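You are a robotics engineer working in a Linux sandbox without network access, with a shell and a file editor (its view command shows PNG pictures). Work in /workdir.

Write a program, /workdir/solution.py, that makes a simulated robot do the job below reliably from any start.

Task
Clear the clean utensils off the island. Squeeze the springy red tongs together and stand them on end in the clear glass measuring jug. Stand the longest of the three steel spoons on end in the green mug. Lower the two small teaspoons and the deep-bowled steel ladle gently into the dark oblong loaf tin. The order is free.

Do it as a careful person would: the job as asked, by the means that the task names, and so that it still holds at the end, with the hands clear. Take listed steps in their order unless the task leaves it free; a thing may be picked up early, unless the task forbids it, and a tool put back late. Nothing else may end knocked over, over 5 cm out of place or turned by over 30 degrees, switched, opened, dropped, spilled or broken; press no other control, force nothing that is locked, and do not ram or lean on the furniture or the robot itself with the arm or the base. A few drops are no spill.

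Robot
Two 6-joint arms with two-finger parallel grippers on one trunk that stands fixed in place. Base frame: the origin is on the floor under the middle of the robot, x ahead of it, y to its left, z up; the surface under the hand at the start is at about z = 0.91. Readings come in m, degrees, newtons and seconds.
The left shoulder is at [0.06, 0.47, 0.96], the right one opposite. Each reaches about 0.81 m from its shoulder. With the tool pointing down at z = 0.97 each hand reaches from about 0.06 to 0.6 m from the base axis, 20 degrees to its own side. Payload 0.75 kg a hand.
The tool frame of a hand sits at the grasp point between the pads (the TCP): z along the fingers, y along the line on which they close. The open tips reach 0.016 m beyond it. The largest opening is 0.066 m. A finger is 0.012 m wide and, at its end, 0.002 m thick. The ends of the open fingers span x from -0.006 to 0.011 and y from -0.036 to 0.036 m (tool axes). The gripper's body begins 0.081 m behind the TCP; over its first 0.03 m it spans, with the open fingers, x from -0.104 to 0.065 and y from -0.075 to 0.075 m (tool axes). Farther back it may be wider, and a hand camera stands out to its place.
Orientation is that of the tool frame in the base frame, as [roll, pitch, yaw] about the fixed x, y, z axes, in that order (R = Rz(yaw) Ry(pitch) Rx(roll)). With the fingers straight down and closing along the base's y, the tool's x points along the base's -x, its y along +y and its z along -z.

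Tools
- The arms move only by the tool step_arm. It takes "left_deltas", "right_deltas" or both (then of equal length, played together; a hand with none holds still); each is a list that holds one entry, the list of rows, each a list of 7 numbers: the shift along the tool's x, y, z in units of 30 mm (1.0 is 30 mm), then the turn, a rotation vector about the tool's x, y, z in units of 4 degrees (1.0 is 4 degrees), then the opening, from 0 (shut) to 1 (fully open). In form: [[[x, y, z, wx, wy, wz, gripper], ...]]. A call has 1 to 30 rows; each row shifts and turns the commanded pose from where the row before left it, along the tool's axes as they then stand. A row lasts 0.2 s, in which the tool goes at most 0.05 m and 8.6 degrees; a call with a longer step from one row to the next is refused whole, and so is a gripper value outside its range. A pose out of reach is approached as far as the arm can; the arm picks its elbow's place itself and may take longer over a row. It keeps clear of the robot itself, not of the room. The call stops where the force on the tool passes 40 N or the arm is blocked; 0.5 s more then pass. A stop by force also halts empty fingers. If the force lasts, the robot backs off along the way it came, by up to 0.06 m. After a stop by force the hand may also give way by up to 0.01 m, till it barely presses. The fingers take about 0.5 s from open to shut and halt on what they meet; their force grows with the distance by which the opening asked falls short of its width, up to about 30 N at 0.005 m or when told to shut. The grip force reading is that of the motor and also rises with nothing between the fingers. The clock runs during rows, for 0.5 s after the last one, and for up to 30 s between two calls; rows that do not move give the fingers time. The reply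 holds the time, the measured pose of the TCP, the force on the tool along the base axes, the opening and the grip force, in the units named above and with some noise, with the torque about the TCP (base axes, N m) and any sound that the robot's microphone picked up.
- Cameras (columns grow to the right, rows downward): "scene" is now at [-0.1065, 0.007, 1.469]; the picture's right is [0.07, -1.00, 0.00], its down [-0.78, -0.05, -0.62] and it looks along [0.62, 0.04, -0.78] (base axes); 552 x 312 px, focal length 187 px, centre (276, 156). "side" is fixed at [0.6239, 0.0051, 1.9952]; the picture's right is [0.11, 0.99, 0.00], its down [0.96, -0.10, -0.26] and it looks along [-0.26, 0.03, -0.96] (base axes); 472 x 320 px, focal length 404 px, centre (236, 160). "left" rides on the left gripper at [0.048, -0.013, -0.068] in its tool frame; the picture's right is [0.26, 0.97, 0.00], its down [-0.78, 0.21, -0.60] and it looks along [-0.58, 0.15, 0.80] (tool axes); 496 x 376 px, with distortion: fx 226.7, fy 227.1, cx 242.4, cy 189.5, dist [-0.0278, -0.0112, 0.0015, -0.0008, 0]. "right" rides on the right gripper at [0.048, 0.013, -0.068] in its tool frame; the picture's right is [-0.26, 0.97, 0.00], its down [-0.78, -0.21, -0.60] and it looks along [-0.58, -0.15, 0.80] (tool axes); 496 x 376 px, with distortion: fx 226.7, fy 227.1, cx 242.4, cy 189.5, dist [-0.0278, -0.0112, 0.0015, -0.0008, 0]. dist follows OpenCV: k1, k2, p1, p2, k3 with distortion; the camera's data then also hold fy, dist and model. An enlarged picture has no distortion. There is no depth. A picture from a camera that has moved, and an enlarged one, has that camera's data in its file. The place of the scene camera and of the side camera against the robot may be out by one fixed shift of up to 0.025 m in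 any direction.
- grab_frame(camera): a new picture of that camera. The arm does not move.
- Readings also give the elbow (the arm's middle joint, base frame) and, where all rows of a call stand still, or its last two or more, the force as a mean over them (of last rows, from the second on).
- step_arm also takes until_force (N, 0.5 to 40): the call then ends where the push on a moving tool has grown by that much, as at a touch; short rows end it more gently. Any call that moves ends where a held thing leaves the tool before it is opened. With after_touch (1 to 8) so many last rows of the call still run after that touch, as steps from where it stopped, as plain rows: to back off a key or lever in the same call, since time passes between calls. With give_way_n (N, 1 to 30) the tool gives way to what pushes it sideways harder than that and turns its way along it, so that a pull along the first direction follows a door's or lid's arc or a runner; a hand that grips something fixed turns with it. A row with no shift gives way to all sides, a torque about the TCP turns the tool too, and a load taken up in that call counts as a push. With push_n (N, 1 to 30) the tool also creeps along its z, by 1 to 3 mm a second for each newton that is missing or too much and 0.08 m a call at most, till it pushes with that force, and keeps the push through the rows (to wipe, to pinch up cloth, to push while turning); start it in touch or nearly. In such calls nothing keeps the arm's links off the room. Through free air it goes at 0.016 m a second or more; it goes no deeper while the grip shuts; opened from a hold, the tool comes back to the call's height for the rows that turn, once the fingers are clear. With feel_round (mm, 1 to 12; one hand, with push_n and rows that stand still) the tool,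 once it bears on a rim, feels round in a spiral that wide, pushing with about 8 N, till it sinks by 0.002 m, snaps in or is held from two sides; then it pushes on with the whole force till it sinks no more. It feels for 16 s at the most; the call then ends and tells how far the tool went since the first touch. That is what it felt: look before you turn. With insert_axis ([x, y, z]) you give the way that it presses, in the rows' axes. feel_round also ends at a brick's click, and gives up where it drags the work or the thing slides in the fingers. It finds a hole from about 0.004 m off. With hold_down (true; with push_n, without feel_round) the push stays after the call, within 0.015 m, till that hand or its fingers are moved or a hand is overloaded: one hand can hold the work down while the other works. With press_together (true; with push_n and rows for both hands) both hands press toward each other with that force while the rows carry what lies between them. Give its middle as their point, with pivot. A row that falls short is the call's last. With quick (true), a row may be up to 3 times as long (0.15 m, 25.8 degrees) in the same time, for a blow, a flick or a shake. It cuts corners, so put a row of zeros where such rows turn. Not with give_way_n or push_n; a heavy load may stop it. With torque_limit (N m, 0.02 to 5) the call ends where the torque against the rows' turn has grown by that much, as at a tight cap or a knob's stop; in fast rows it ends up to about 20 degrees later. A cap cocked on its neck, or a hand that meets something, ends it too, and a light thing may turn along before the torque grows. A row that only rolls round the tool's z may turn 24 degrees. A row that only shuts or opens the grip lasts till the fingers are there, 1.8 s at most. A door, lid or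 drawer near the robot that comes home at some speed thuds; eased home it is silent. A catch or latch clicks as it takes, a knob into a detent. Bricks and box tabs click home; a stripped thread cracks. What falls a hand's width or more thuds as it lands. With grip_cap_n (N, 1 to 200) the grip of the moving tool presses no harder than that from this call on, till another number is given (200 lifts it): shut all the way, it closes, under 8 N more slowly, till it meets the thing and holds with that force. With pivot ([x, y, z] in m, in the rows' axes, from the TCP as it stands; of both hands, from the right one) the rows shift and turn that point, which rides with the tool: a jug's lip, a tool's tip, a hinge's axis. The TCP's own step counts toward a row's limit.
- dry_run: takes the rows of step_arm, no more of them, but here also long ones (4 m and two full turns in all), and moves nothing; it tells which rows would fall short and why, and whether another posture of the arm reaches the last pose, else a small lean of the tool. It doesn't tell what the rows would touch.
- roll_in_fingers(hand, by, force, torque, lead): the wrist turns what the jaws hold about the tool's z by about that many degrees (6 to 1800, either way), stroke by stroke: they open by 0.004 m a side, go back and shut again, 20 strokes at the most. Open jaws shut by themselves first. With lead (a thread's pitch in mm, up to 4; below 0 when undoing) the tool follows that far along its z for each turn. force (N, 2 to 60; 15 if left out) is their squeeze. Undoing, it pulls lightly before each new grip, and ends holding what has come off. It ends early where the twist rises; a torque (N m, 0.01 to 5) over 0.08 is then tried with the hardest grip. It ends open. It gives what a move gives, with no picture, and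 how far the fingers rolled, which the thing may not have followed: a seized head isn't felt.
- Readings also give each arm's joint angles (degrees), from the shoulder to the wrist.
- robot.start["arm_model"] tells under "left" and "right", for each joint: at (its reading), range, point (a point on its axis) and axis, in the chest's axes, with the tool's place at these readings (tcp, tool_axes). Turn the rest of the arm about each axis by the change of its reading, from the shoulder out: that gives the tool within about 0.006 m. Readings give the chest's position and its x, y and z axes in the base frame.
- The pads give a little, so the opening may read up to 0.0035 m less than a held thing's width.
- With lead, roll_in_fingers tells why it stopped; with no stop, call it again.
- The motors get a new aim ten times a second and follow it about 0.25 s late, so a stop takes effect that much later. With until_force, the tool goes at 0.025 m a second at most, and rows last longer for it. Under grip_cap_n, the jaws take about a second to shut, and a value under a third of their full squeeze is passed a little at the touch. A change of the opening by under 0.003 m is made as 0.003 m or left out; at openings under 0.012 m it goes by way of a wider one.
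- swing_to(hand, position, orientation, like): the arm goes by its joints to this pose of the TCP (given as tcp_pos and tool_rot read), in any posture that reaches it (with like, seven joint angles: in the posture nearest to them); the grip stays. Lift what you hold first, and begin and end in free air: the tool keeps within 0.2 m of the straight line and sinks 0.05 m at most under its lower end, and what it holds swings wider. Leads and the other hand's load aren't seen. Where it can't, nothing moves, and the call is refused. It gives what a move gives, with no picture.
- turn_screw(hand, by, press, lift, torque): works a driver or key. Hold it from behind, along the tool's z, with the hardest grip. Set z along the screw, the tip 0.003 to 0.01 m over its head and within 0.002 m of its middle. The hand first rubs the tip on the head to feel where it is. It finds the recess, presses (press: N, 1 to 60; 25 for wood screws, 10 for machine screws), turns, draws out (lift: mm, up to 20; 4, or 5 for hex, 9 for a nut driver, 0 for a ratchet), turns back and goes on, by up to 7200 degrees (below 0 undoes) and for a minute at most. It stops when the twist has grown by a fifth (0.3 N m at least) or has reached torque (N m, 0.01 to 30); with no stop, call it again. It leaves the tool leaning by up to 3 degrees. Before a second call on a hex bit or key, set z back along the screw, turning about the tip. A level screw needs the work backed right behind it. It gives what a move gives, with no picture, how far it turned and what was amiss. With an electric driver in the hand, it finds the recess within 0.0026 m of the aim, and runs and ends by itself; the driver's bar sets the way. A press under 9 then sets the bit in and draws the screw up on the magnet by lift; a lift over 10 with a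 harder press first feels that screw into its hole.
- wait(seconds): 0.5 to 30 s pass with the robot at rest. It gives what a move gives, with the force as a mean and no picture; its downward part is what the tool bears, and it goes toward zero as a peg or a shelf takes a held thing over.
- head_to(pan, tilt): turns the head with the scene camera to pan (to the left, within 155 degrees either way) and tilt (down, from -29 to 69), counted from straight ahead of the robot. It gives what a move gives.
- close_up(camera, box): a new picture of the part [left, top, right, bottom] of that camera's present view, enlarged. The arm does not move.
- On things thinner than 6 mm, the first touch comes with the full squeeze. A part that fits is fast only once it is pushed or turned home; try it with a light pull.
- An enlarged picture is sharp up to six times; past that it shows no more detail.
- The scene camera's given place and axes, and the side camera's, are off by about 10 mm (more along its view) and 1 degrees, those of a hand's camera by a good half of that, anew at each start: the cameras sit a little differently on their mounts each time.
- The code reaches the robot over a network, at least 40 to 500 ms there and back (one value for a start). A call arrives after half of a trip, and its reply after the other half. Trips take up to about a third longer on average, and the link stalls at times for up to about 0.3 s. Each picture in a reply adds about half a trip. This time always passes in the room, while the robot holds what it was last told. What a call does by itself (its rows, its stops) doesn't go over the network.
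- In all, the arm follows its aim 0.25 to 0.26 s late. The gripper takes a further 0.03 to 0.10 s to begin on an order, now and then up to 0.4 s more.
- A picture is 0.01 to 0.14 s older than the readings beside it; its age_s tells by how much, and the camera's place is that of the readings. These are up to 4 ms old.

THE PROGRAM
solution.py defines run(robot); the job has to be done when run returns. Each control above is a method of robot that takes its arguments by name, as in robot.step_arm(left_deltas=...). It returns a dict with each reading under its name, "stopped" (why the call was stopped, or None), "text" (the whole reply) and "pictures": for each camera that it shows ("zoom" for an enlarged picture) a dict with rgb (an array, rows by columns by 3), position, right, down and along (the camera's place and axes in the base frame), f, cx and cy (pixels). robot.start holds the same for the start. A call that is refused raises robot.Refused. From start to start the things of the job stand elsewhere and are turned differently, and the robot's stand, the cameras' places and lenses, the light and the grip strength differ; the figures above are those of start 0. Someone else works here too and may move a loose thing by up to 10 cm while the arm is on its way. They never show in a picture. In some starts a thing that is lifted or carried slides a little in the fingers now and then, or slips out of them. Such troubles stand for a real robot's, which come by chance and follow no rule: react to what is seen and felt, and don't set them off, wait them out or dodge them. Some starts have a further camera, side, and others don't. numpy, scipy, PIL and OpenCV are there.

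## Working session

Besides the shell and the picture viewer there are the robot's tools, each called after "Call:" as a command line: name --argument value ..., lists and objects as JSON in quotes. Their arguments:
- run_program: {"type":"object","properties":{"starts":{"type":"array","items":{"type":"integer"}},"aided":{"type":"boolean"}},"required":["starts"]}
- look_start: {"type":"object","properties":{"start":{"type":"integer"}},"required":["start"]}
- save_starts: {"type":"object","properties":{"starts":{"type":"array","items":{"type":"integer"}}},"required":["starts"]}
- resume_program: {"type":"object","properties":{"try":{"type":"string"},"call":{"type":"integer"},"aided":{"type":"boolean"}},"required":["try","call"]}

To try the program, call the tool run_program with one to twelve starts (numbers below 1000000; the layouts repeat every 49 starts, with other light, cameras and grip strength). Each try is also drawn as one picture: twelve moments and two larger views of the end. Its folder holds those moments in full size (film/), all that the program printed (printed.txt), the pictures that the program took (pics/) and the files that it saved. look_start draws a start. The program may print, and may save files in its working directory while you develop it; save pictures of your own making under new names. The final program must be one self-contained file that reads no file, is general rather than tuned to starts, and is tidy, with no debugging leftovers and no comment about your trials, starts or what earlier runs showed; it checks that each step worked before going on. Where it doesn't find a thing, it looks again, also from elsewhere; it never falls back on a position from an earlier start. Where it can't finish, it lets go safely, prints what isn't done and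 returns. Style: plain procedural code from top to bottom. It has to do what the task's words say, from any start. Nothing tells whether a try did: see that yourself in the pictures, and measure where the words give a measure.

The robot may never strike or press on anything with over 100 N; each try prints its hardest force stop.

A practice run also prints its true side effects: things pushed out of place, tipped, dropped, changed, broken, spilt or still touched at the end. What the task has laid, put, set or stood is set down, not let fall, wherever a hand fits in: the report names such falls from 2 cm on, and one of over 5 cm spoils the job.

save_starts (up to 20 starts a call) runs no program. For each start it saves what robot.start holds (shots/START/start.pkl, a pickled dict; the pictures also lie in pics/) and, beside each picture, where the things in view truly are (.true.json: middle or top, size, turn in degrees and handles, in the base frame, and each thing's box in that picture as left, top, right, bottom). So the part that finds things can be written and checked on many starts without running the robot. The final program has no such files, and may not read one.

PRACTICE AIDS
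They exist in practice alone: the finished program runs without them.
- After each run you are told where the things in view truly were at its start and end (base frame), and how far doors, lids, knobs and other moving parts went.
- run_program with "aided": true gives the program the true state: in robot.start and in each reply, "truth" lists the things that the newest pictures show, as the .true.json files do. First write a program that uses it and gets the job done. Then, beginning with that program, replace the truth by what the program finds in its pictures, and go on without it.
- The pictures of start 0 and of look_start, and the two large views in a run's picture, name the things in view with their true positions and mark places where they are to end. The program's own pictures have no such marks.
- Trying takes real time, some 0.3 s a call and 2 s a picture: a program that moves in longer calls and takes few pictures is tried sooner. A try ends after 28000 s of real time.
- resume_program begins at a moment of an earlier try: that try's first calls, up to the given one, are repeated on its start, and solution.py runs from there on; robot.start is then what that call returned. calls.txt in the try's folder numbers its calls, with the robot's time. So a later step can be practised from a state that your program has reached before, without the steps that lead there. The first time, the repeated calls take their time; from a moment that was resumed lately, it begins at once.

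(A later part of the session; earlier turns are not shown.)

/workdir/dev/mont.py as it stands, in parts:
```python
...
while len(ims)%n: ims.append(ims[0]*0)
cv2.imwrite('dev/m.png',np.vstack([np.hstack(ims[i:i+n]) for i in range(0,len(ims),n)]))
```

Call:
run_program --starts '[0]' --aided true

```text
start 0: the program ran to its end; ended at 27 s after 32 calls; force stops 0; side effects: none; picture: runs/004_start0/film.png
truly, at the start (base frame, m): tongs middle [0.419, -0.321, 0.925], turned 94.0 degrees; measuring jug top [0.58, -0.18, 0.917], turned -90.0 degrees; spoon middle [0.39, 0.03, 0.919], turned -90.0 degrees; mug top [0.641, 0.025, 0.917], turned 138.0 degrees; teaspoon middle [0.483, 0.143, 0.917], turned 97.0 degrees; loaf tin middle [0.3, -0.18, 0.945], turned -90.0 degrees; teaspoon middle [0.307, 0.083, 0.917], turned 82.0 degrees; sauce ladle middle [0.532, -0.356, 0.94], turned 72.0 degrees; torch gas knob middle [0.525, 0.595, 1.058], turned to 0.0 degrees (shut 0.0, open 90.0); torch igniter middle [0.514, 0.624, 1.03], slid to -0.0 (shut 0.0, open 0.005); kitchen torch middle [0.535, 0.569, 0.98], turned -70.0 degrees; baked custard middle [0.56, 0.465, 0.934], turned -60.0 degrees; measuring jug middle [0.58, -0.157, 0.969], turned -90.0 degrees; sugar bowl middle [0.545, 0.35, 0.946], turned -90.0 degrees; kitchen timer dial middle [0.665, 0.43, 0.958], turned to 0.0 degrees (shut 0.0, open 355.0); kitchen timer middle [0.665, 0.43, 0.927], turned -100.0 degrees
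truly, at the end (base frame, m): tongs middle [0.419, -0.321, 0.925], turned 94.0 degrees; measuring jug top [0.58, -0.18, 0.917], turned -90.0 degrees; spoon middle [0.39, 0.03, 0.919], turned -90.0 degrees; mug top [0.641, 0.025, 0.917], turned 138.0 degrees; teaspoon middle [0.483, 0.143, 0.917], turned 97.0 degrees; loaf tin middle [0.3, -0.18, 0.945], turned -90.0 degrees; teaspoon middle [0.307, 0.083, 0.917], turned 82.0 degrees; sauce ladle middle [0.532, -0.356, 0.94], turned 72.0 degrees; torch gas knob middle [0.525, 0.595, 1.058], turned to 0.0 degrees (shut 0.0, open 90.0); measuring jug middle [0.58, -0.157, 0.969], turned -90.0 degrees; kitchen torch middle [0.535, 0.569, 0.98], turned -70.0 degrees; sugar bowl middle [0.545, 0.35, 0.946], turned -90.0 degrees; baked custard middle [0.56, 0.465, 0.934], turned -60.0 degrees; ramekin middle [0.668, -0.247, 0.934], turned 12.0 degrees; kitchen timer dial middle [0.665, 0.43, 0.958], turned to 0.0 degrees (shut 0.0, open 355.0); ramekin middle [0.683, -0.348, 0.934], turned 29.0 degrees
truly, parts that move: torch gas knob turns from 0 (shut) to 90 (open) degrees: 0 at the start, 0 to 0 on the way, 0 at the end; torch igniter slides from 0 (shut) to 5 (open) mm: -0 at the start, -0 to -0 on the way, -0 at the end; kitchen timer dial turns from 0 (shut) to 355 (open) degrees: 0 at the start, 0 to 0 on the way, 0 at the end
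.2s [] None 12.5
     [0.3899, 0.0805, 1.0727] [-179.5, -0.7, 90.1] [-16.1, 21.1, -10.8] 0.0 [49.8, 40.4, 0.0, 25.4, -0.1, 115.1, -40.2]
17 wait {'seconds': 1} 3.1s [] None 14.1
     [0.3898, 0.0803, 1.0735] [-179.5, -0.7, 90.1] [-16.3, 19.4, -11.6] 0.0 [49.8, 40.8, 0.0, 24.6, -0.1, 115.6, -40.2]
18 dry_run {} 0.6s [] None None
left hand would fall short: row 1, 2 (row 1: the arm is stretched; short by 0.291 m and 0.0 degrees; no clear posture reaches the last pose from here)
19 swing_to {'hand': 'left', 'position': [0.3, 0.45, 1.2], 'orientation': [180, 0, 180]} 4.2s [] None 16.1
     [0.3071, 0.4487, 1.195] [179.9, -1.2, 179.5] [12.5, -1.6, 10.8] 0.0 [5.0, -14.6, 0.0, 79.1, -0.1, 116.8, 4.4]
20 swing_to {'hand': 'right', 'position': [0.45, -0.38, 1.1], 'orientation': [180, 0, -90]} 4.3s [] None 17.6
     [0.4472, -0.3818, 1.0953] [179.0, -0.3, -90.5] [-13.5, -2.4, -7.3] 0.0659 [12.9, 8.7, 0.0, 72.1, -0.1, 100.1, -76.6]
21 grab_frame {'camera': 'right'} 1.8s ['right'] None None
22 swing_to {'hand': 'right', 'position': [0.43, -0.38, 1.02], 'orientation': [180, 0, -90]} 3.2s [] None 19.0
     [0.4321, -0.3807, 1.0073] [177.9, -0.6, -90.0] [16.2, 3.4, 1.9] 0.0659 [13.5, 6.6, 0.0, 91.9, -0.1, 83.6, -76.4]
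23 grab_frame {'camera': 'right'} 1.6s ['right'] None None
24 swing_to {'hand': 'right', 'position': [0.5, -0.4, 1.06], 'orientation': [180, 0, -108]} 3.2s [] None 20.6
     [0.4981, -0.3985, 1.054] [179.3, -0.4, -107.7] [-17.5, -2.4, -7.7] 0.0659 [9.3, 17.7, 0.0, 67.3, 0.0, 95.8, -63.1]
25 grab_frame {'camera': 'right'} 1.6s ['right'] None None
26 swing_to {'hand': 'right', 'position': [0.45, -0.25, 1.15], 'orientation': [180, 0, -150]} 4.0s [] None 22.3
     [0.4519, -0.2508, 1.1443] [179.8, -0.7, -149.7] [-20.5, -12.6, -16.2] 0.0659 [29.2, 26.6, 0.0, 35.0, 0.2, 119.2, -1.1]
27 grab_frame {'camera': 'right'} 2.3s ['right'] None None
28 swing_to {'hand': 'right', 'position': [0.46, -0.25, 1.2], 'orientation': [180, 60, -150]} 5.4s [] None 24.9
     [0.4653, -0.2463, 1.1847] [179.8, 57.9, -150.2] [12.3, 6.7, 7.1] 0.0659 [28.2, -12.1, 0.0, 97.3, 2.6, 37.0, -3.0]
29 grab_frame {'camera': 'right'} 1.9s ['right'] None None
30 swing_to {'hand': 'right', 'position': [0.3, -0.22, 1.1], 'orientation': [180, 0, -90]} 4.2s [] None 27.1
     [0.3, -0.2209, 1.0953] [179.7, -0.4, -90.5] [-8.6, -10.5, -8.2] 0.0659 [46.1, -1.9, 0.0, 85.6, -0.1, 96.9, -43.5]
31 grab_frame {'camera': 'right'} 1.5s ['right'] None None
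32 grab_frame {'camera': 'side'} 1.2s ['side'] None None
```

```bash
cd /workdir && ls -R runs/004_start0 | head -80 && cat runs/004_start0/printed.txt | head -120
```

```text
runs/004_start0:
calls.txt
film
film.png
log.pkl
pics
printed.txt
solution.py

runs/004_start0/film:
00_0s.png
01_3s.png
02_3s.png
03_10s.png
04_10s.png
05_16s.png
06_16s.png
07_22s.png
08_22s.png
09_27s.png
10_27s.png
11_27s.png

runs/004_start0/pics:
000_left.json
000_left.png
000_right.json
000_right.png
000_scene.json
000_scene.png
000_side.json
000_side.png
003_scene.json
003_scene.png
004_zoom.json
004_zoom.png
005_zoom.json
005_zoom.png
006_zoom.json
006_zoom.png
007_zoom.json
007_zoom.png
008_zoom.json
008_zoom.png
010_left.json
010_left.png
015_zoom.json
015_zoom.png
023_right.json
023_right.png
025_right.json
025_right.png
027_right.json
027_right.png
030_right.json
030_right.png
032_right.json
032_right.png
034_right.json
034_right.png
035_side.json
035_side.png
1 swing_to {'hand': 'right', 'position': [0.25, -0.55, 1.2], 'orientation': [180, 0, 180]} 5.3s [] None 2.2
time_s: 2.2
left_tcp_pos: [0.3001, 0.4701, 1.1625]
left_tool_rot: [179.9, -0.4, -179.9]
left_wrist_force: [-1.9, 0.4, -2.1]
left_wrist_torque: [-0.04, -0.23, -0.04]
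left_width: 0.0659
left_grip_force: 0.1
left_joint angles: [0.1, -19.0, 0.0, 89.7, -0.1, 109.8, 0.1]
left_elbow: [0.0191, 0.4699, 1.2631]
right_tcp_pos: [0.2551, -0.5521, 1.1964]
right_tool_rot: [179.6, -0.8, -179.9]
right_wrist_force: [8.2, -3.4, 9.0]
right_wrist_torque: [-0.23, -0.28, -0.08]
right_width: 0.0659
right_grip_force: 0.1
right_joint angles: [-22.9, -21.2, 0.0, 84.5, 0.1, 117.7, -23.0]
right_elbow: [0.0111, -0.4491, 1.2611]
chest position: [-0.0, 0.0003, 0.9602]
chest axes: [[1.0, 0.0, 0.0], [0.0, 1.0, 0.0], [0.0, 0.0, 1.0]]
head pan, tilt: [4.0, 51.3]
2 head_to {'pan': 0, 'tilt': 45} 2.5s [] None 3.4
time_s: 3.4
left_tcp_pos: [0.3001, 0.4701, 1.1626]
left_tool_rot: [179.9, -0.4, -179.9]
left_wrist_force: [-1.8, -0.1, -2.5]
left_wrist_torque: [-0.04, -0.25, -0.05]
left_width: 0.0659
left_grip_force: 0.0
left_joint angles: [0.1, -19.0, 0.0, 89.7, -0.1, 109.8, 0.1]
left_elbow: [0.0191, 0.4699, 1.2631]
right_tcp_pos: [0.2548, -0.5523, 1.1962]
right_tool_rot: [179.6, -0.8, -179.9]
right_wrist_force: [10.7, -2.7, 8.0]
right_wrist_torque: [-0.21, -0.23, -0.07]
right_width: 0.0659
right_grip_force: 0.1
right_joint angles: [-23.0, -21.3, 0.0, 84.5, 0.1, 117.7, -23.1]
right_elbow: [0.0111, -0.4491, 1.2611]
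chest position: [-0.0, 0.0003, 0.9602]
chest axes: [[1.0, 0.0, 0.0], [0.0, 1.0, 0.0], [0.0, 0.0, 1.0]]
head pan, tilt: [0.0, 45.1]
3 grab_frame {'camera': 'scene'} 1.8s ['scene'] None None
4 close_up {'camera': 'scene', 'box': [148, 72, 428, 240]} 2.3s ['zoom'] None None
{'position': array([-9.7400e-02, -1.0000e-04,  1.4806e+00]), 'right': array([ 0., -1.,  0.]), 'down': array([-0.7078,  0.    , -0.7064]), 'along': array([ 0.7064,  0.    , -0.7078]), 'f': 348.0, 'cx': 253.7, 'cy': 156.0, 'age_s': 0.098, 'rgb': (312, 552, 3)}
5 close_up {'camera': 'scene', 'box': [298, 126, 398, 186]} 1.5s ['zoom'] None None
{'position': array([-9.7400e-02, -1.0000e-04,  1.4806e+00]), 'right': array([ 0., -1.,  0.]), 'down': array([-0.7078,  0.    , -0.7064]), 'along': array([ 0.7064,  0.    , -0.7078]), 'f': 974.3, 'cx': -98.4, 'cy': 156.0, 'age_s': 0.102, 'rgb': (312, 552, 3)}
6 close_up {'camera': 'scene', 'box': [285, 115, 345, 151]} 1.8s ['zoom'] None None
{'position': array([-9.7400e-02, -1.0000e-04,  1.4806e+00]), 'right': array([ 0., -1.,  0.]), 'down': array([-0.7078,  0.    , -0.7064]), 'along': array([ 0.7064,  0.    , -0.7078]), 'f': 1623.8, 'cx': -62.0, 'cy': 355.3, 'age_s': 0.115, 'rgb': (312, 552, 3)}
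7 close_up {'camera': 'scene', 'box': [201, 133, 301, 193]} 1.4s ['zoom'] None None
{'position': array([-9.7400e-02, -1.0000e-04,  1.4806e+00]), 'right': array([ 0., -1.,  0.]), 'down': array([-0.7078,  0.    , -0.7064]), 'along': array([ 0.7064,  0.    , -0.7078]), 'f': 974.3, 'cx': 406.0, 'cy': 119.6, 'age_s': 0.099, 'rgb': (312, 552, 3)}
8 close_up {'camera': 'scene', 'box': [324, 125, 384, 161]} 1.6s ['zoom'] None None
{'position': array([-9.7400e-02, -1.0000e-04,  1.4806e+00]), 'right': array([ 0., -1.,  0.]), 'down': array([-0.7078,  0.    , -0.7064]), 'along': array([ 0.7064,  0.    , -0.7078]), 'f': 1623.8, 'cx': -400.0, 'cy': 268.7, 'age_s': 0.09, 'rgb': (312, 552, 3)}
8.66 times; it has an f, cx and cy of its own
9 swing_to {'hand': 'left', 'position': [0.39, 0.08, 1.08], 'orientation': [180, 0, 90]} 5.2s [] None 6.5
     [0.3904, 0.081, 1.0735] [-179.5, -0.8, 90.4] [-17.5, 20.9, -13.5] 0.0659 [49.7, 41.0, 0.0, 24.2, -0.2, 115.8, -40.0]
10 grab_frame {'camera': 'left'} 1.9s ['left'] None None
11 step_arm {} 1.9s [] None 7.5
     [0.3906, 0.0806, 1.0736] [-179.5, -0.8, 90.4] [-17.5, 20.5, -11.4] 0.0659 [49.7, 41.2, 0.0, 23.7, -0.2, 116.0, -40.0]
time_s: 7.5
left_tcp_pos: [0.3906, 0.0806, 1.0736]
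left_tool_rot: [-179.5, -0.8, 90.4]
left_wrist_force: [-17.5, 20.5, -11.4]
left_mean force: [-17.2, 20.83, -12.85]
left_wrist_torque: [-0.28, -0.23, -0.01]
left_width: 0.0659
left_grip_force: 0.0
left_joint angles: [49.7, 41.2, 0.0, 23.7, -0.2, 116.0, -40.0]
left_elbow: [0.2172, 0.2852, 1.1461]
right_tcp_pos: [0.2541, -0.5521, 1.1959]
right_tool_rot: [179.5, -0.9, -179.9]
right_wrist_force: [7.6, -3.5, 6.3]
right_mean force: [6.98, -3.25, 6.38]
right_wrist_torque: [-0.16, -0.16, -0.06]
right_width: 0.0659
right_grip_force: 0.1
right_joint angles: [-23.0, -21.3, 0.0, 84.7, 0.1, 117.7, -23.1]
right_elbow: [0.0111, -0.4491, 1.2611]
left joints allow a turn about the tool's z of: [130.0, -210.0]
chest position: [-0.0, 0.0003, 0.9602]
chest axes: [[1.0, 0.0, 0.0], [0.0, 1.0, 0.0], [0.0, 0.0, 1.0]]
head pan, tilt: [0.0, 45.1]
12 step_arm {} 1.7s [] None 8.3
     [0.3906, 0.0805, 1.0737] [-179.5, -0.8, 90.4] [-16.0, 19.6, -11.2] 0.0659 [49.7, 41.2, 0.0, 23.7, -0.2, 116.0, -40.0]
13 step_arm {} 2.9s [] None 9.5
     [0.3909, 0.0799, 0.965] [-178.2, -2.2, 90.2] [20.3, -22.6, 3.3] 0.0329 [49.7, 35.2, 0.0, 56.0, -0.1, 91.6, -40.1]
14 close_up {'camera': 'left', 'box': [124, 94, 372, 282]} 2.3s ['zoom'] None None
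15 step_arm {} 3.1s [] None 11.0
     [0.3902, 0.0805, 0.9408] [-178.4, -1.9, 90.1] [14.8, -16.6, 4.0] 0.02 [49.7, 35.0, 0.0, 60.9, -0.1, 86.6, -40.2]
16 step_arm {} 3.2s [] None 12.5
     [0.3899, 0.0805, 1.0727] [-179.5, -0.7, 90.1] [-16.1, 21.1, -10.8] 0.0 [49.8, 40.4, 0.0, 25.4, -0.1, 115.1, -40.2]
17 wait {'seconds': 1} 3.1s [] None 14.1
     [0.3898, 0.0803, 1.0735] [-179.5, -0.7, 90.1] [-16.3, 19.4, -11.6] 0.0 [49.8, 40.8, 0.0, 24.6, -0.1, 115.6, -40.2]
18 dry_run {} 0.6s [] None None
left hand would fall short: row 1, 2 (row 1: the arm is stretched; short by 0.291 m and 0.0 degrees; no clear posture reaches the last pose from here)
19 swing_to {'hand': 'left', 'position': [0.3, 0.45, 1.2], 'orientation': [180, 0, 180]} 4.2s [] None 16.1
     [0.3071, 0.4487, 1.195] [179.9, -1.2, 179.5] [12.5, -1.6, 10.8] 0.0 [5.0, -14.6, 0.0, 79.1, -0.1, 116.8, 4.4]
20 swing_to {'hand': 'right', 'position': [0.45, -0.38, 1.1], 'orientation': [180, 0, -90]} 4.3s [] None 17.6
     [0.4472, -0.3818, 1.0953] [179.0, -0.3, -90.5] [-13.5, -2.4, -7.3] 0.0659 [12.9, 8.7, 0.0, 72.1, -0.1, 100.1, -76.6]
21 grab_frame {'camera': 'right'} 1.8s ['right'] None None
22 swing_to {'hand': 'right', 'position': [0.43, -0.38, 1.02], 'orientation': [180, 0, -90]} 3.2s [] None 19.0
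     [0.4321, -0.3807, 1.0073] [177.9, -0.6, -90.0] [16.2, 3.4, 1.9] 0.0659 [13.5, 6.6, 0.0, 91.9, -0.1, 83.6, -76.4]
23 grab_frame {'camera': 'right'} 1.6s ['right'] None None
24 swing_to {'hand': 'right', 'position': [0.5, -0.4, 1.06], 'orientation': [180, 0, -108]} 3.2s [] None 20.6
     [0.4981, -0.3985, 1.054] [179.3, -0.4, -107.7] [-17.5, -2.4, -7.7] 0.0659 [9.3, 17.7, 0.0, 67.3, 0.0, 95.8, -63.1]
25 grab_frame {'camera': 'right'} 1.6s ['right'] None None
26 swing_to {'hand': 'right', 'position': [0.45, -0.25, 1.15], 'orientation': [180, 0, -150]} 4.0s [] None 22.3
     [0.4519, -0.2508, 1.1443] [179.8, -0.7, -149.7] [-20.5, -12.6, -16.2] 0.0659 [29.2, 26.6, 0.0, 35.0, 0.2, 119.2, -1.1]
27 grab_frame {'camera': 'right'} 2.3s ['right'] None None
28 swing_to {'hand': 'right', 'position': [0.46, -0.25, 1.2], 'orientation': [180, 60, -150]} 5.4s [] None 24.9
     [0.4653, -0.2463, 1.1847] [179.8, 57.9, -150.2] [12.3, 6.7, 7.1] 0.0659 [28.2, -12.1, 0.0, 97.3, 2.6, 37.0, -3.0]
29 grab_frame {'camera': 'right'} 1.9s ['right'] None None
30 swing_to {'hand': 'right', 'position': [0.3, -0.22, 1.1], 'orientation': [180, 0, -90]} 4.2s [] None 27.1
     [0.3, -0.2209, 1.0953] [179.7, -0.4, -90.5] [-8.6, -10.5, -8.2] 0.0659 [46.1, -1.9, 0.0, 85.6, -0.1, 96.9, -43.5]
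31 grab_frame {'camera': 'right'} 1.5s ['right'] None None
32 grab_frame {'camera': 'side'} 1.2s ['side'] None None
```

```bash
cd /workdir && cat > dev/mo.py <<'E'
import sys,cv2,numpy as np,os
n=int(sys.argv[1]); sc=float(sys.argv[2])
ims=[]
for f in sys.argv[3:]:
    im=cv2.imread(f)
    if im is None: continue
    im=cv2.resize(im,None,fx=sc,fy=sc,interpolation=cv2.INTER_CUBIC if sc>1 else cv2.INTER_AREA)
    cv2.putText(im,os.path.basename(f)[:-4],(5,16),0,0.5,(0,255,255),1); ims.append(im)
H=max(i.shape[0] for i in ims);W=max(i.shape[1] for i in ims)
ims=[cv2.copyMakeBorder(i,0,H-i.shape[0],0,W-i.shape[1],0) for i in ims]
while len(ims)%n: ims.append(ims[0]*0)
cv2.imwrite('dev/m.png',np.vstack([np.hstack(ims[i:i+n]) for i in range(0,len(ims),n)]))
E
python3 dev/mo.py 3 1 runs/004_start0/pics/00[3-8]*.png runs/004_start0/pics/0[123]*.png
```

```text
(no output)
```

View /workdir/dev/m.png

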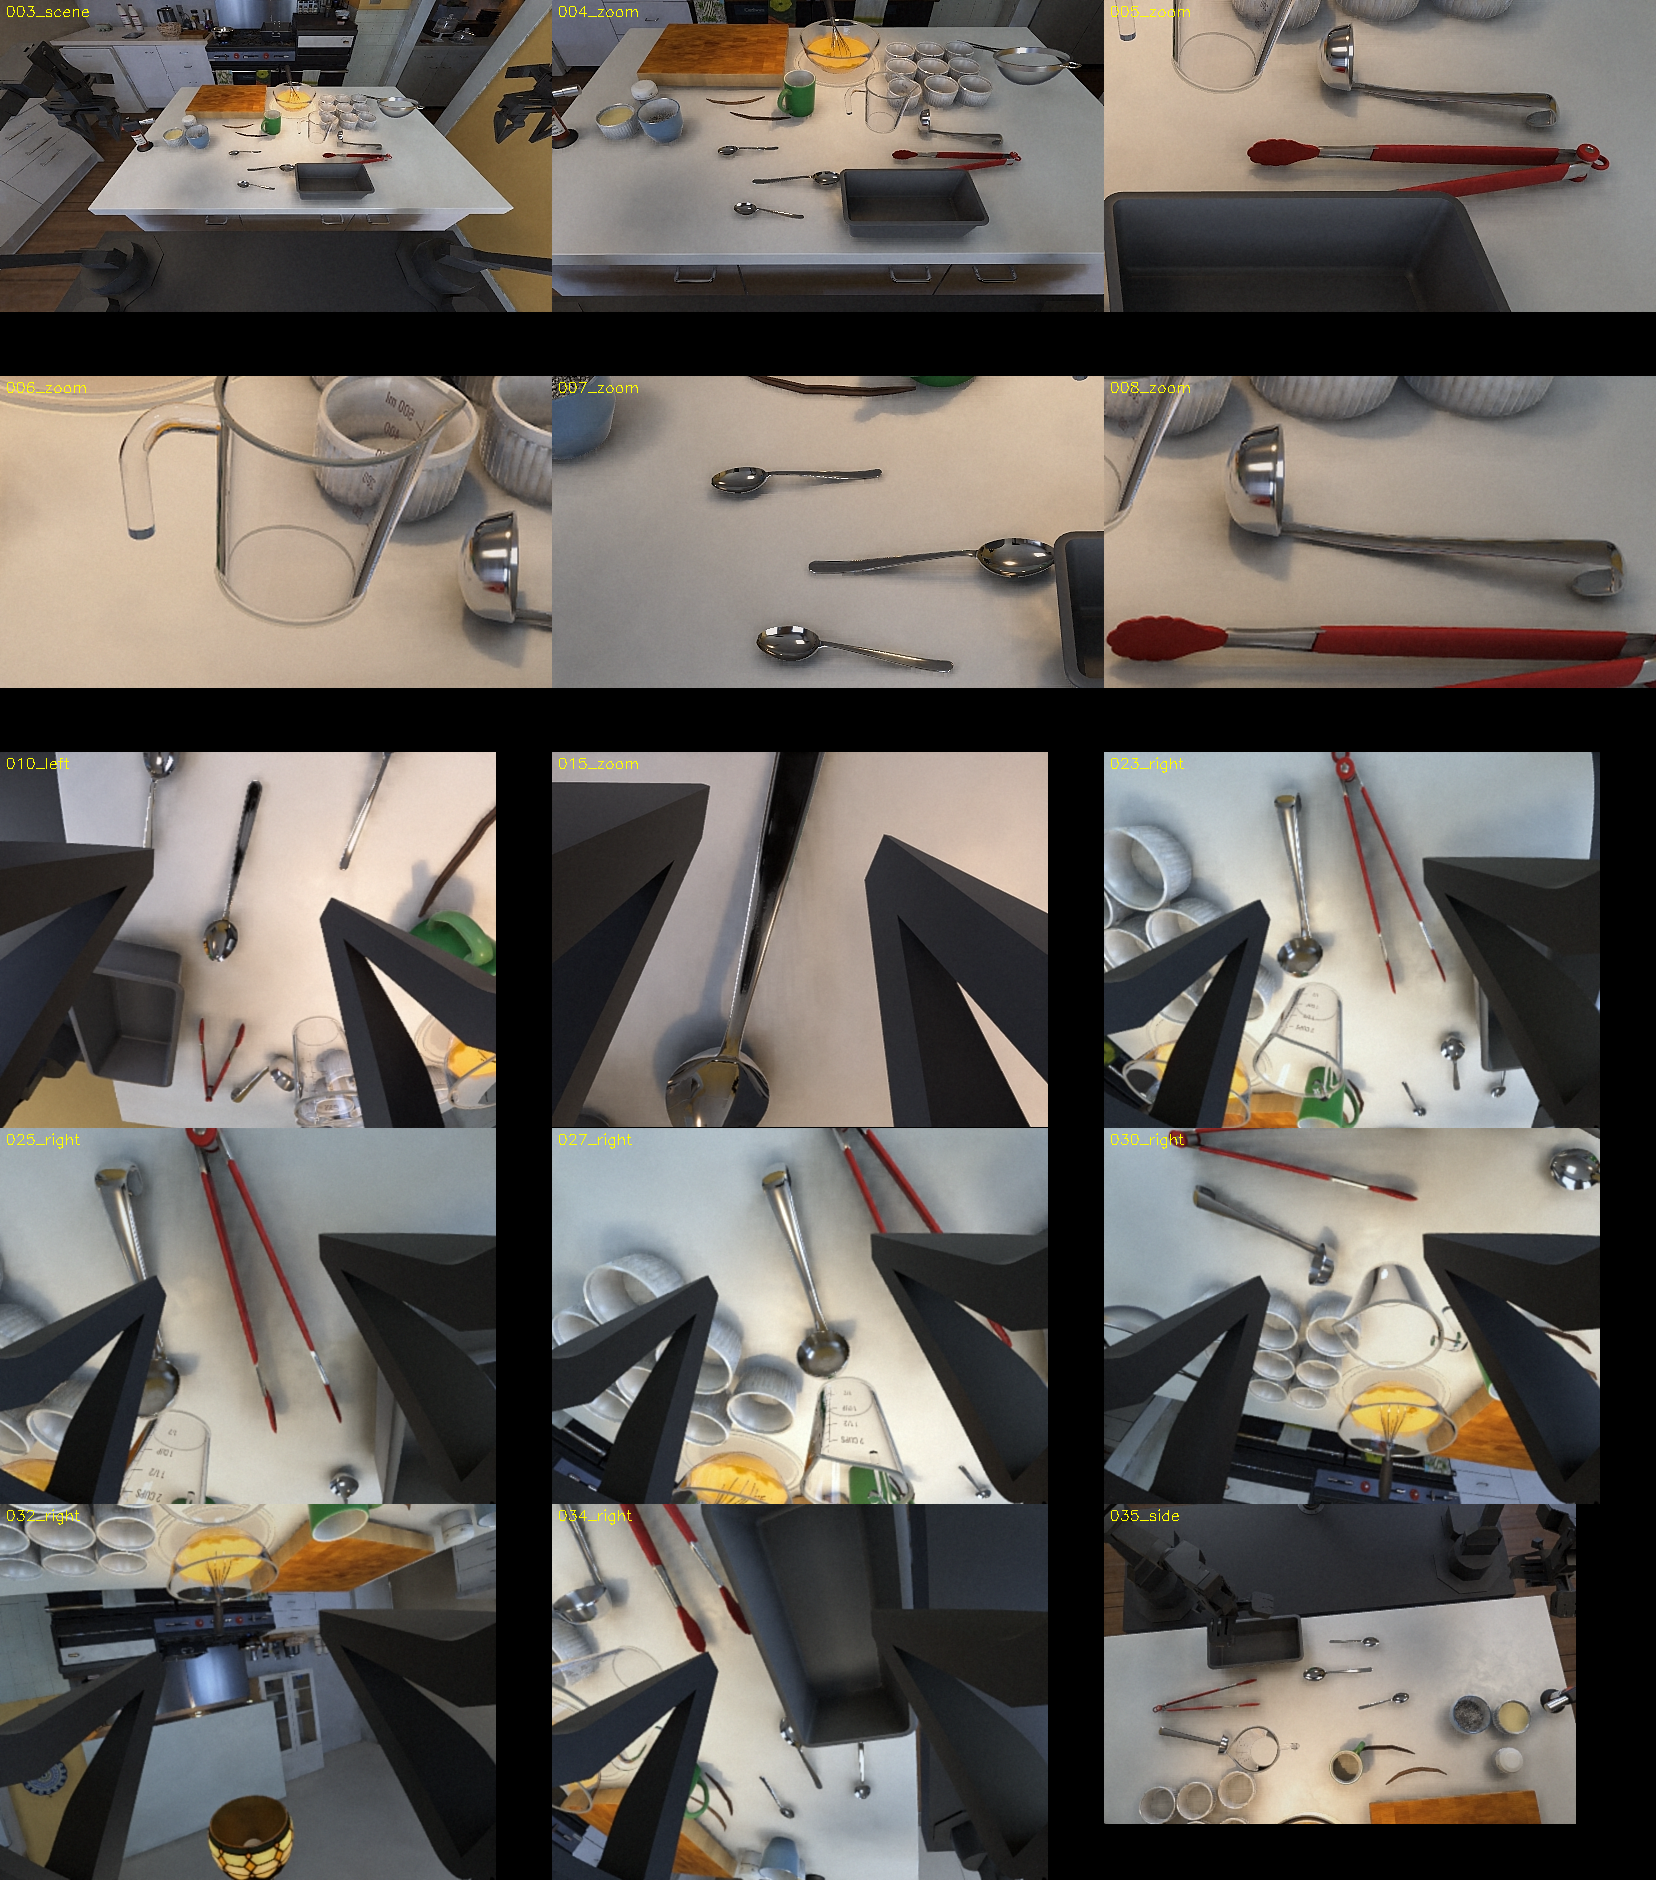

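View /workdir/runs/004_start0/film.png

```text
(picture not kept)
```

```bash
cd /workdir && cat > dev/truecam.py <<'E'
import numpy as np, pickle, json, cv2
from scipy.spatial.transform import Rotation as Rot
from scipy.optimize import least_squares
def camR(p): 
    R=np.array([p['right'],p['down'],p['along']],float).T
    u,_,v=np.linalg.svd(R); return u@v
def proj(P,pos,R,p,dist=True):
    d=(P-pos)@R; x=d[:,0]/d[:,2]; y=d[:,1]/d[:,2]
    if dist and 'dist' in p:
        k1,k2,p1,p2,k3=p['dist']; r2=np.minimum(x*x+y*y,3); s=1+k1*r2+k2*r2*r2
        x,y=x*s+2*p1*x*y+p2*(r2+2*x*x), y*s+p1*(r2+2*y*y)+2*p2*x*y
    return np.c_[p['cx']+p['f']*x,p['cy']+p.get('fy',p['f'])*y]
def corners(t):
    s=np.array(t['size'])/2; c=np.array([[a,b,d] for a in(-1,1) for b in(-1,1) for d in(-1,1)])*s
    return Rot.from_euler('z',t['yaw'],degrees=True).apply(c)+t['centre']
def fitcam(p,things,dist=True,verbose=False):
    H,W=p['rgb'].shape[:2]
    T=[t for t in things if 'box' in t and 'centre' in t and len(t.get('size',[]))==3 and not t.get('tilt') and t['name'] not in('kitchen timer',)]
    R0=camR(p); pos0=np.array(p['position'])
    T=[t for t in T if ((corners(t)-pos0)@R0)[:,2].min()>0.02]
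    def res(x):
        R=Rot.from_rotvec(x[3:]).as_matrix()@R0; out=[]
        for t in T:
            uv=proj(corners(t),pos0+x[:3],R,p,dist); b=np.r_[uv.min(0),uv.max(0)]; B=np.array(t['box'],float)
            ok=(B>1)&(B<np.array([W,H,W,H])-2)
            out+=list((b-B)[ok])
        return np.r_[out,x[:3]/0.1,x[3:]/0.5]
    s=least_squares(res,np.zeros(6),loss='soft_l1',f_scale=0.7)
    r=res(s.x)[:-6]
    if verbose: print(np.round(r,1))
    return pos0+s.x[:3],Rot.from_rotvec(s.x[3:]).as_matrix()@R0,s.x,(np.median(np.abs(r)) if len(r) else 9,len(r))
if __name__=='__main__':
    np.set_printoptions(precision=1,suppress=True,linewidth=200)
    L=pickle.load(open('runs/004_start0/log.pkl','rb'))
    print(list(L[10][2].keys())); print(str(L[10][2]['truth'])[:600]); print(str(L[0][2]['truth'])[:1600])
E
python3 dev/truecam.py
```

```text
['stopped', 'text', 'taken', 'truth', 'pictures']
[{'name': 'tongs', 'centre': [0.419, -0.321, 0.925], 'size': [0.269, 0.045, 0.03], 'yaw': 94.0, 'tilt': 0, 'foot_top_z': [0.91, 0.94], 'handles': [[0.436, -0.352, 0.925]]}, {'name': 'measuring jug', 'top': [0.58, -0.18, 0.917], 'size': [0.055, 0.055], 'yaw': -90.0}, {'name': 'spoon', 'centre': [0.39, 0.03, 0.919], 'size': [0.189, 0.039, 0.018], 'yaw': -90.0, 'tilt': 0, 'foot_top_z': [0.91, 0.928], 'handles': [[0.39, 0.056, 0.918]]}, {'name': 'mug', 'top': [0.641, 0.025, 0.917], 'size': [0.051, 0.051], 'yaw': 138.0}, {'name': 'teaspoon', 'centre': [0.483, 0.143, 0.917], 'size': [0.14, 0.029, 0.
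[{'name': 'tongs', 'centre': [0.419, -0.321, 0.925], 'size': [0.269, 0.045, 0.03], 'yaw': 94.0, 'tilt': 0, 'foot_top_z': [0.91, 0.94], 'handles': [[0.436, -0.352, 0.925]]}, {'name': 'measuring jug', 'top': [0.58, -0.18, 0.917], 'size': [0.055, 0.055], 'yaw': -90.0}, {'name': 'spoon', 'centre': [0.39, 0.03, 0.919], 'size': [0.189, 0.039, 0.018], 'yaw': -90.0, 'tilt': 0, 'foot_top_z': [0.91, 0.928], 'handles': [[0.39, 0.056, 0.918]]}, {'name': 'mug', 'top': [0.641, 0.025, 0.917], 'size': [0.051, 0.051], 'yaw': 138.0}, {'name': 'teaspoon', 'centre': [0.483, 0.143, 0.917], 'size': [0.14, 0.029, 0.014], 'yaw': 97.0, 'tilt': 0, 'foot_top_z': [0.91, 0.924], 'handles': [[0.486, 0.124, 0.917]]}, {'name': 'loaf tin', 'centre': [0.3, -0.18, 0.945], 'size': [0.25, 0.13, 0.07], 'yaw': -90.0, 'tilt': 0, 'foot_top_z': [0.91, 0.98]}, {'name': 'teaspoon', 'centre': [0.307, 0.083, 0.917], 'size': [0.14, 0.029, 0.014], 'yaw': 82.0, 'tilt': 0, 'foot_top_z': [0.91, 0.924], 'handles': [[0.305, 0.064, 0.917]]}, {'name': 'sauce ladle', 'centre': [0.532, -0.356, 0.94], 'size': [0.201, 0.056, 0.059], 'yaw': 72.0, 'tilt': 0, 'foot_top_z': [0.91, 0.969], 'handles': [[0.519, -0.392, 0.929]]}, {'name': 'torch gas knob', 'centre': [0.525, 0.595, 1.058], 'handles': [[0.525, 0.595, 1.06]], 'moves': 'turns', 'axis': [0.0, 0.0, 1.0], 'pivot': [0.525, 0.595, 1.05], 'now': 0.0, 'shut_open': [0.0, 90.0]}, {'name': 'torch igniter', 'centre': [0.514, 0.624, 1.03], 'moves': 'slides', 'axis': [0.34, -0.94, 0.0], 'now': -0.0, 'shut_open': [0.0, 0.005]}, {'name': 'kitchen torch', 'centre': [0.535, 0.569, 0.98], 'size
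```

```bash
cd /workdir && cat > dev/t1.py <<'E'
import sys; sys.path.insert(0,'dev')
from truecam import *
np.set_printoptions(precision=1,suppress=True,linewidth=200)
for s in range(14):
    st=pickle.load(open(f'shots/{s}/start.pkl','rb'))
    for c in ['scene','left','right']:
        p=st['pictures'][c]; T=json.load(open(f'shots/{s}/pics/000_{c}.true.json'))['things']
        pos,R,x,q=fitcam(p,T,verbose=s==0)
        print(s,c,x[:3]*1000,np.degrees(x[3:]),'%.2f'%q[0],q[1])
E
python3 dev/t1.py
```

```text
[-32.3  -1.6  -0.1   2.8   0.2  -4.1   0.6   0.3   0.7  -2.2   0.6   0.8  -2.3  -2.6  -0.1   1.8  -0.   -3.2   1.6  -0.1  -4.6  -4.    2.7   3.5  -3.   -4.6  12.6   1.3   0.1  -1.2   3.9   3.2  -4.
  -0.2  -1.9   3.5  -2.    0.2   5.3   2.2]
0 scene [-27.3  17.5 -10.4] [-0.3 -1.5 -0.5] 2.08 40
[-15.6   4.6  -0.1   6.3  -6.9  -0.    0.1  -0.3 -11.2  -6.    0.7   7.1   0.6 -11.7   6.6   0.5]
0 left [94.5  8.4 83.4] [-1.3 17.6  0.4] 5.31 16
[-26.2  -4.8   7.8  14.4  -3.7   9.7  -0.2  -0.2  20.9   0.4 -29.9   2.7   0.7 -19.5   0.2 -12.4   3.7   1.3  -3.6 -18.    6.3  -0.5]
0 right [ 4.5 57.6  3.7] [-9.5 -6.  -6.9] 4.27 22
1 scene [-49.7  18.4   1.3] [ 0.5 -1.9 -1.4] 2.24 36
1 left [-27.9  45.    9.5] [-6.6 -0.3 -1.1] 5.47 29
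1 right [-55.5 130.   37.8] [-18.4  -6.7  -4.5] 5.37 12
2 scene [-40.5  22.2 -20.4] [-1.1 -2.1  0.3] 2.28 44
2 left [-41.3 -20.9   5.6] [ 2.3 -5.9  4. ] 3.55 20
2 right [-29.8  42.7  41.7] [-4.2 -3.1 -6.9] 7.95 28
3 scene [-7.9  2.5 -6.9] [ 1.  -0.6 -0.8] 2.86 48
3 left [-18.5  40.   15.4] [-0.3  1.  -4.6] 8.55 21
3 right [-20.1   8.4   5. ] [-5.8 -6.6  2.9] 4.97 25
4 scene [-33.8  16.5  -3.9] [-2.1 -0.2 -0.2] 1.63 36
4 left [19.1 28.1 54.3] [-0.5  8.1 -2. ] 6.36 31
4 right [-11.2  43.    1.8] [-8.5 -2.5  4.4] 5.65 25
5 scene [-42.  -8. -26.] [ 2.1 -2.6 -1.7] 2.16 28
5 left [-21.4 -22.   -0.3] [ 6.1 -1.6  3.7] 5.31 24
5 right [-2.7 18.   7.5] [-2.9  0.5  3.9] 4.98 21
6 scene [-67.4  30.4 -55.7] [-3.2 -5.1  0.6] 3.06 39
6 left [-30.8 -55.3   5.1] [ 4.3 -1.2  2.6] 2.58 25
6 right [-44.3  80.4  18.5] [-11.3  -7.3  -8.6] 6.31 26
7 scene [-71.4   0.8 -57.3] [-0.8 -6.   0.9] 1.36 20
7 left [-21.8  -5.3  12.7] [ 0.7 -3.8 -0.8] 2.69 19
7 right [-8.4 12.7  5.2] [-4.1 -0.1 -2.3] 4.41 16
8 scene [-20.3 -13.6 -34.9] [ 1.  -3.4 -0.9] 2.29 32
8 left [-19.2  -4.5 -13.6] [ 0.8 -3.7  1.2] 6.79 31
8 right [-17.4   3.    1.6] [-1.3  0.6 -3.8] 7.43 25
9 scene [-18.9   6.1 -14.5] [ 1.3 -0.8 -0.9] 1.87 36
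9 left [ -1.3 -46.6  31.8] [5.  3.3 4.1] 5.40 32
9 right [ -88.7 -480.   263.9] [14.1  5.1  4.5] 3.10 5
10 scene [-28.6   7.1  15.4] [-1.1  1.8 -1.1] 2.18 40
10 left [-50.   14.  -32.8] [ 2.5 -7.4 -0.4] 7.00 17
10 right [-29.1  34.3  37.6] [-0.4  2.2 -0.9] 5.21 25
11 scene [-16.9  -4.5 -17.4] [-0.  -1.3 -0.1] 2.16 36
11 left [  3.7 -19.   33.8] [2.  1.4 1.8] 7.81 29
11 right [-10.9 -10.   32.3] [-2.  -0.1 -3.6] 5.87 26
12 scene [-12.8 -27.6 -13.3] [ 2.1 -2.5  0.4] 1.58 28
12 left [-25.2 -45.7 -35.6] [ 7.5 -5.3  1.2] 4.94 21
12 right [7.4 7.3 2.3] [-3.3  1.2  3. ] 4.61 21
13 scene [-15.5   1.   -7.6] [-0.7  0.7 -0. ] 2.73 28
13 left [13.7  6.7 14.1] [-1.8  3.7  1.4] 3.62 19
13 right [-28.5  -0.1 128.1] [ 3.3 -1.   4.1] 0.11 2
```

```bash
cd /workdir && cat > dev/kin.py <<'E'
import numpy as np
from scipy.spatial.transform import Rotation as Rot
UP,OFF,FO,HA=0.30594,np.radians(11.31),0.3,0.2
SH={'left':np.array([0.06,0.47,0.96]),'right':np.array([0.06,-0.47,0.96])}
SG={'left':np.array([-1,1,1,-1,1,-1.]),'right':np.ones(6)}
def rz(a): c,s=np.cos(a),np.sin(a); return np.array([[c,-s,0],[s,c,0],[0,0,1.]])
def ry(a): c,s=np.cos(a),np.sin(a); return np.array([[c,0,s],[0,1.,0],[-s,0,c]])
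def rx(a): c,s=np.cos(a),np.sin(a); return np.array([[1.,0,0],[0,c,-s],[0,s,c]])
def q6(h,j): return np.radians(np.delete(np.array(j,float),2))*SG[h]
def q7(h,q): return [float(x) for x in np.insert(np.degrees(q*SG[h]),2,0)]
def fk(h,q):
    A=rz(q[0]); e=SH[h]+A@ry(q[1]+OFF)[:,2]*UP; F=A@ry(q[1]+q[2]); w=e+F[:,2]*FO
    R=F@rz(q[3])@ry(q[4])@rz(q[5]); return w+R[:,2]*HA,R
def ik(h,p,R,near=None):
    w=np.array(p)-R[:,2]*HA-SH[h]; az=np.arctan2(w[1],w[0]); r=np.hypot(w[0],w[1]); d=np.linalg.norm(w)
    c=(d*d-UP*UP-FO*FO)/(2*UP*FO)
    if c>1: return None
    b=np.arccos(c); a=np.arctan2(r,w[2])-np.arctan2(FO*np.sin(b),UP+FO*np.cos(b))
    M=(rz(az)@ry(a+b)).T@R
    q5=np.arccos(np.clip(M[2,2],-1,1)); q4=np.arctan2(M[1,2],M[0,2]); qq=np.arctan2(M[2,1],-M[2,0])
    wrap=lambda x:(x+np.pi)%(2*np.pi)-np.pi
    S=[np.array([az,a-OFF,b+OFF,q4,q5,qq]),np.array([az,a-OFF,b+OFF,wrap(q4+np.pi),-q5,wrap(qq+np.pi)])]
    if near is None: near=np.array([0,0,0,0,1.5,0])
    return min(S,key=lambda s:np.abs(s-near)[3:5].sum())
def eul(R): return [float(x) for x in Rot.from_matrix(R).as_euler('xyz',degrees=True)]
def mat(e): return Rot.from_euler('xyz',e,degrees=True).as_matrix()
E
cat > dev/exp2.py <<'E'
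import pickle, time, cv2
LOG=[]; CMD={}
def call(robot,name,**kw):
    try: r=getattr(robot,name)(**kw)
    except robot.Refused as e:
        print(name,kw,'REFUSED',e); return None
    LOG.append((name,kw,r,{h:(CMD[h][0].copy(),CMD[h][1].copy()) for h in CMD}))
    if r.get('stopped'): print(len(LOG)-1,name,'STOP',r['stopped'])
    return r
def show(r,h):
    q=q6(h,r[h+'_joint angles']); qc=ik(h,*CMD[h],q)
    print(len(LOG)-1,h,r['time_s'],r[h+'_tcp_pos'],np.round((np.array(r[h+'_tcp_pos'])-CMD[h][0])*1000,1),r[h+'_wrist_force'],np.round(np.degrees(q),1),np.round(np.degrees(q-qc),1) if qc is not None else None)
def swing(robot,h,p,R):
    q=ik(h,p,R)
    if q is None: print('no ik',p); return
    old=CMD.get(h); CMD[h]=(np.array(p,float),R)
    r=call(robot,'swing_to',hand=h,position=[float(x) for x in p],orientation=eul(R),like=q7(h,q))
    if r: show(r,h)
    else: CMD[h]=old
    return r
def line(robot,h,d,g,n=None,**kw):
    p,R=CMD[h]; d=np.array(d,float); n=n or max(1,int(np.ceil(np.linalg.norm(d)/0.015)))
    row=[float(x) for x in R.T@d/n/0.03]+[0,0,0,g]
    CMD[h]=(p+d,R)
    r=call(robot,'step_arm',**{h+'_deltas':[[row]*n]},**kw); show(r,h); return r
def zoom(robot,cam,p,P,w):
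    d=np.array(P)-p['position']; z=d@p['along']; H,W=p['rgb'].shape[:2]
    u,v=p['cx']+p['f']*(d@p['right'])/z,p['cy']+p['f']*(d@p['down'])/z
    a=w*p['f']/z; b=a*H/W
    return call(robot,'close_up',camera=cam,box=[max(0,int(u-a)),max(0,int(v-b)),min(W,int(u+a)),min(H,int(v+b))])
def down(yaw,tilt=0): return rz(np.radians(yaw))@ry(np.radians(180-tilt))
def run(robot):
    LOG.append(('start',{},robot.start,{}))
    swing(robot,'right',[0.25,-0.55,1.2],down(0)); swing(robot,'left',[0.25,0.55,1.2],down(0))
    call(robot,'head_to',pan=0,tilt=45)
    sc=call(robot,'grab_frame',camera='scene')['pictures']['scene']; sd=robot.start['pictures']['side']
    T={}
    for t in robot.start['truth']:
        if 'centre' in t: T[t['name']]=t['centre']
    for n,w in [('spoon',0.12),('sauce ladle',0.13),('tongs',0.16),('loaf tin',0.16),('measuring jug',0.13)]:
        if n in T: zoom(robot,'side',sd,T[n],w); zoom(robot,'scene',sc,T[n],w+0.02)
    for t in robot.start['truth']:
        if t['name']=='mug' and 'top' in t: zoom(robot,'side',sd,np.array(t['top'])+[0,0,0.04],0.11); zoom(robot,'scene',sc,np.array(t['top'])+[0,0,0.04],0.13)
    for h,s in(('left',1),('right',-1)):
        spot=np.array([0.30,0.33,1.0]) if h=='left' else np.array([0.27,-0.45,1.0])
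        for yaw,tilt,dz in[(0,0,0.03),(-90*s,0,0.03),(-90*s,85,0.15)]:
            P=spot+[0,0,dz] if tilt==0 else np.array([0.42,0.05*s,1.15])
            r=swing(robot,h,P,down(yaw,tilt))
            if r:
                zoom(robot,'scene',sc,P-CMD[h][1][:,2]*0.07,0.22); zoom(robot,'side',sd,P-CMD[h][1][:,2]*0.07,0.18); call(robot,'grab_frame',camera=h)
        swing(robot,h,[0.3,0.35*s,1.2],down(0))
        swing(robot,h,spot,down(-45*s))
        line(robot,h,[0,0,-0.03],0.4)
        r=line(robot,h,[0,0,-0.06],0.4,n=12,until_force=5); print(r['text'].split('\n')[0:3])
        zoom(robot,'scene',sc,r[h+'_tcp_pos'],0.09); call(robot,'grab_frame',camera=h)
        show(call(robot,'wait',seconds=1),h)
        for k in range(3): line(robot,h,[0,0,-0.003],0.4)
        for k in range(4): line(robot,h,[0,0,0.005],0.4)
        line(robot,h,[0,0,0.1],1)
        for x,y,z,yaw,tilt,roll in[(0.35,0.2,1.10,-45,0,0),(0.36,0.05,1.10,-60,15,0),(0.36,0.05,1.12,-60,15,90),(0.45,0.25,1.12,-30,10,-90),(0.45,0.25,1.12,-30,10,90),(0.5,0.1,1.2,-40,60,170),(0.55,0.05,1.2,-40,75,-170),(0.45,0.1,1.2,-65,70,160),(0.3,0.3,1.2,-30,20,0)]:
            r=swing(robot,h,[x,y*s,z],down(yaw*s,tilt)@rz(np.radians(roll)))
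            if r:
                show(call(robot,'wait',seconds=1),h); call(robot,'grab_frame',camera=h)
        for d in ([0,0,-0.05],[0,0,-0.005],[0,0,0.005],[0,0,0.005],[0.01,0,0],[-0.01,0,0],[0,0.01,0],[0,-0.01,0]): line(robot,h,d,1)
        show(call(robot,'wait',seconds=5),h)
        swing(robot,h,[0.25,0.55*s,1.2],down(0))
    pickle.dump(LOG,open('log.pkl','wb'))
E
cat dev/kin.py dev/exp2.py > solution.py
```

```text
(no output)
```

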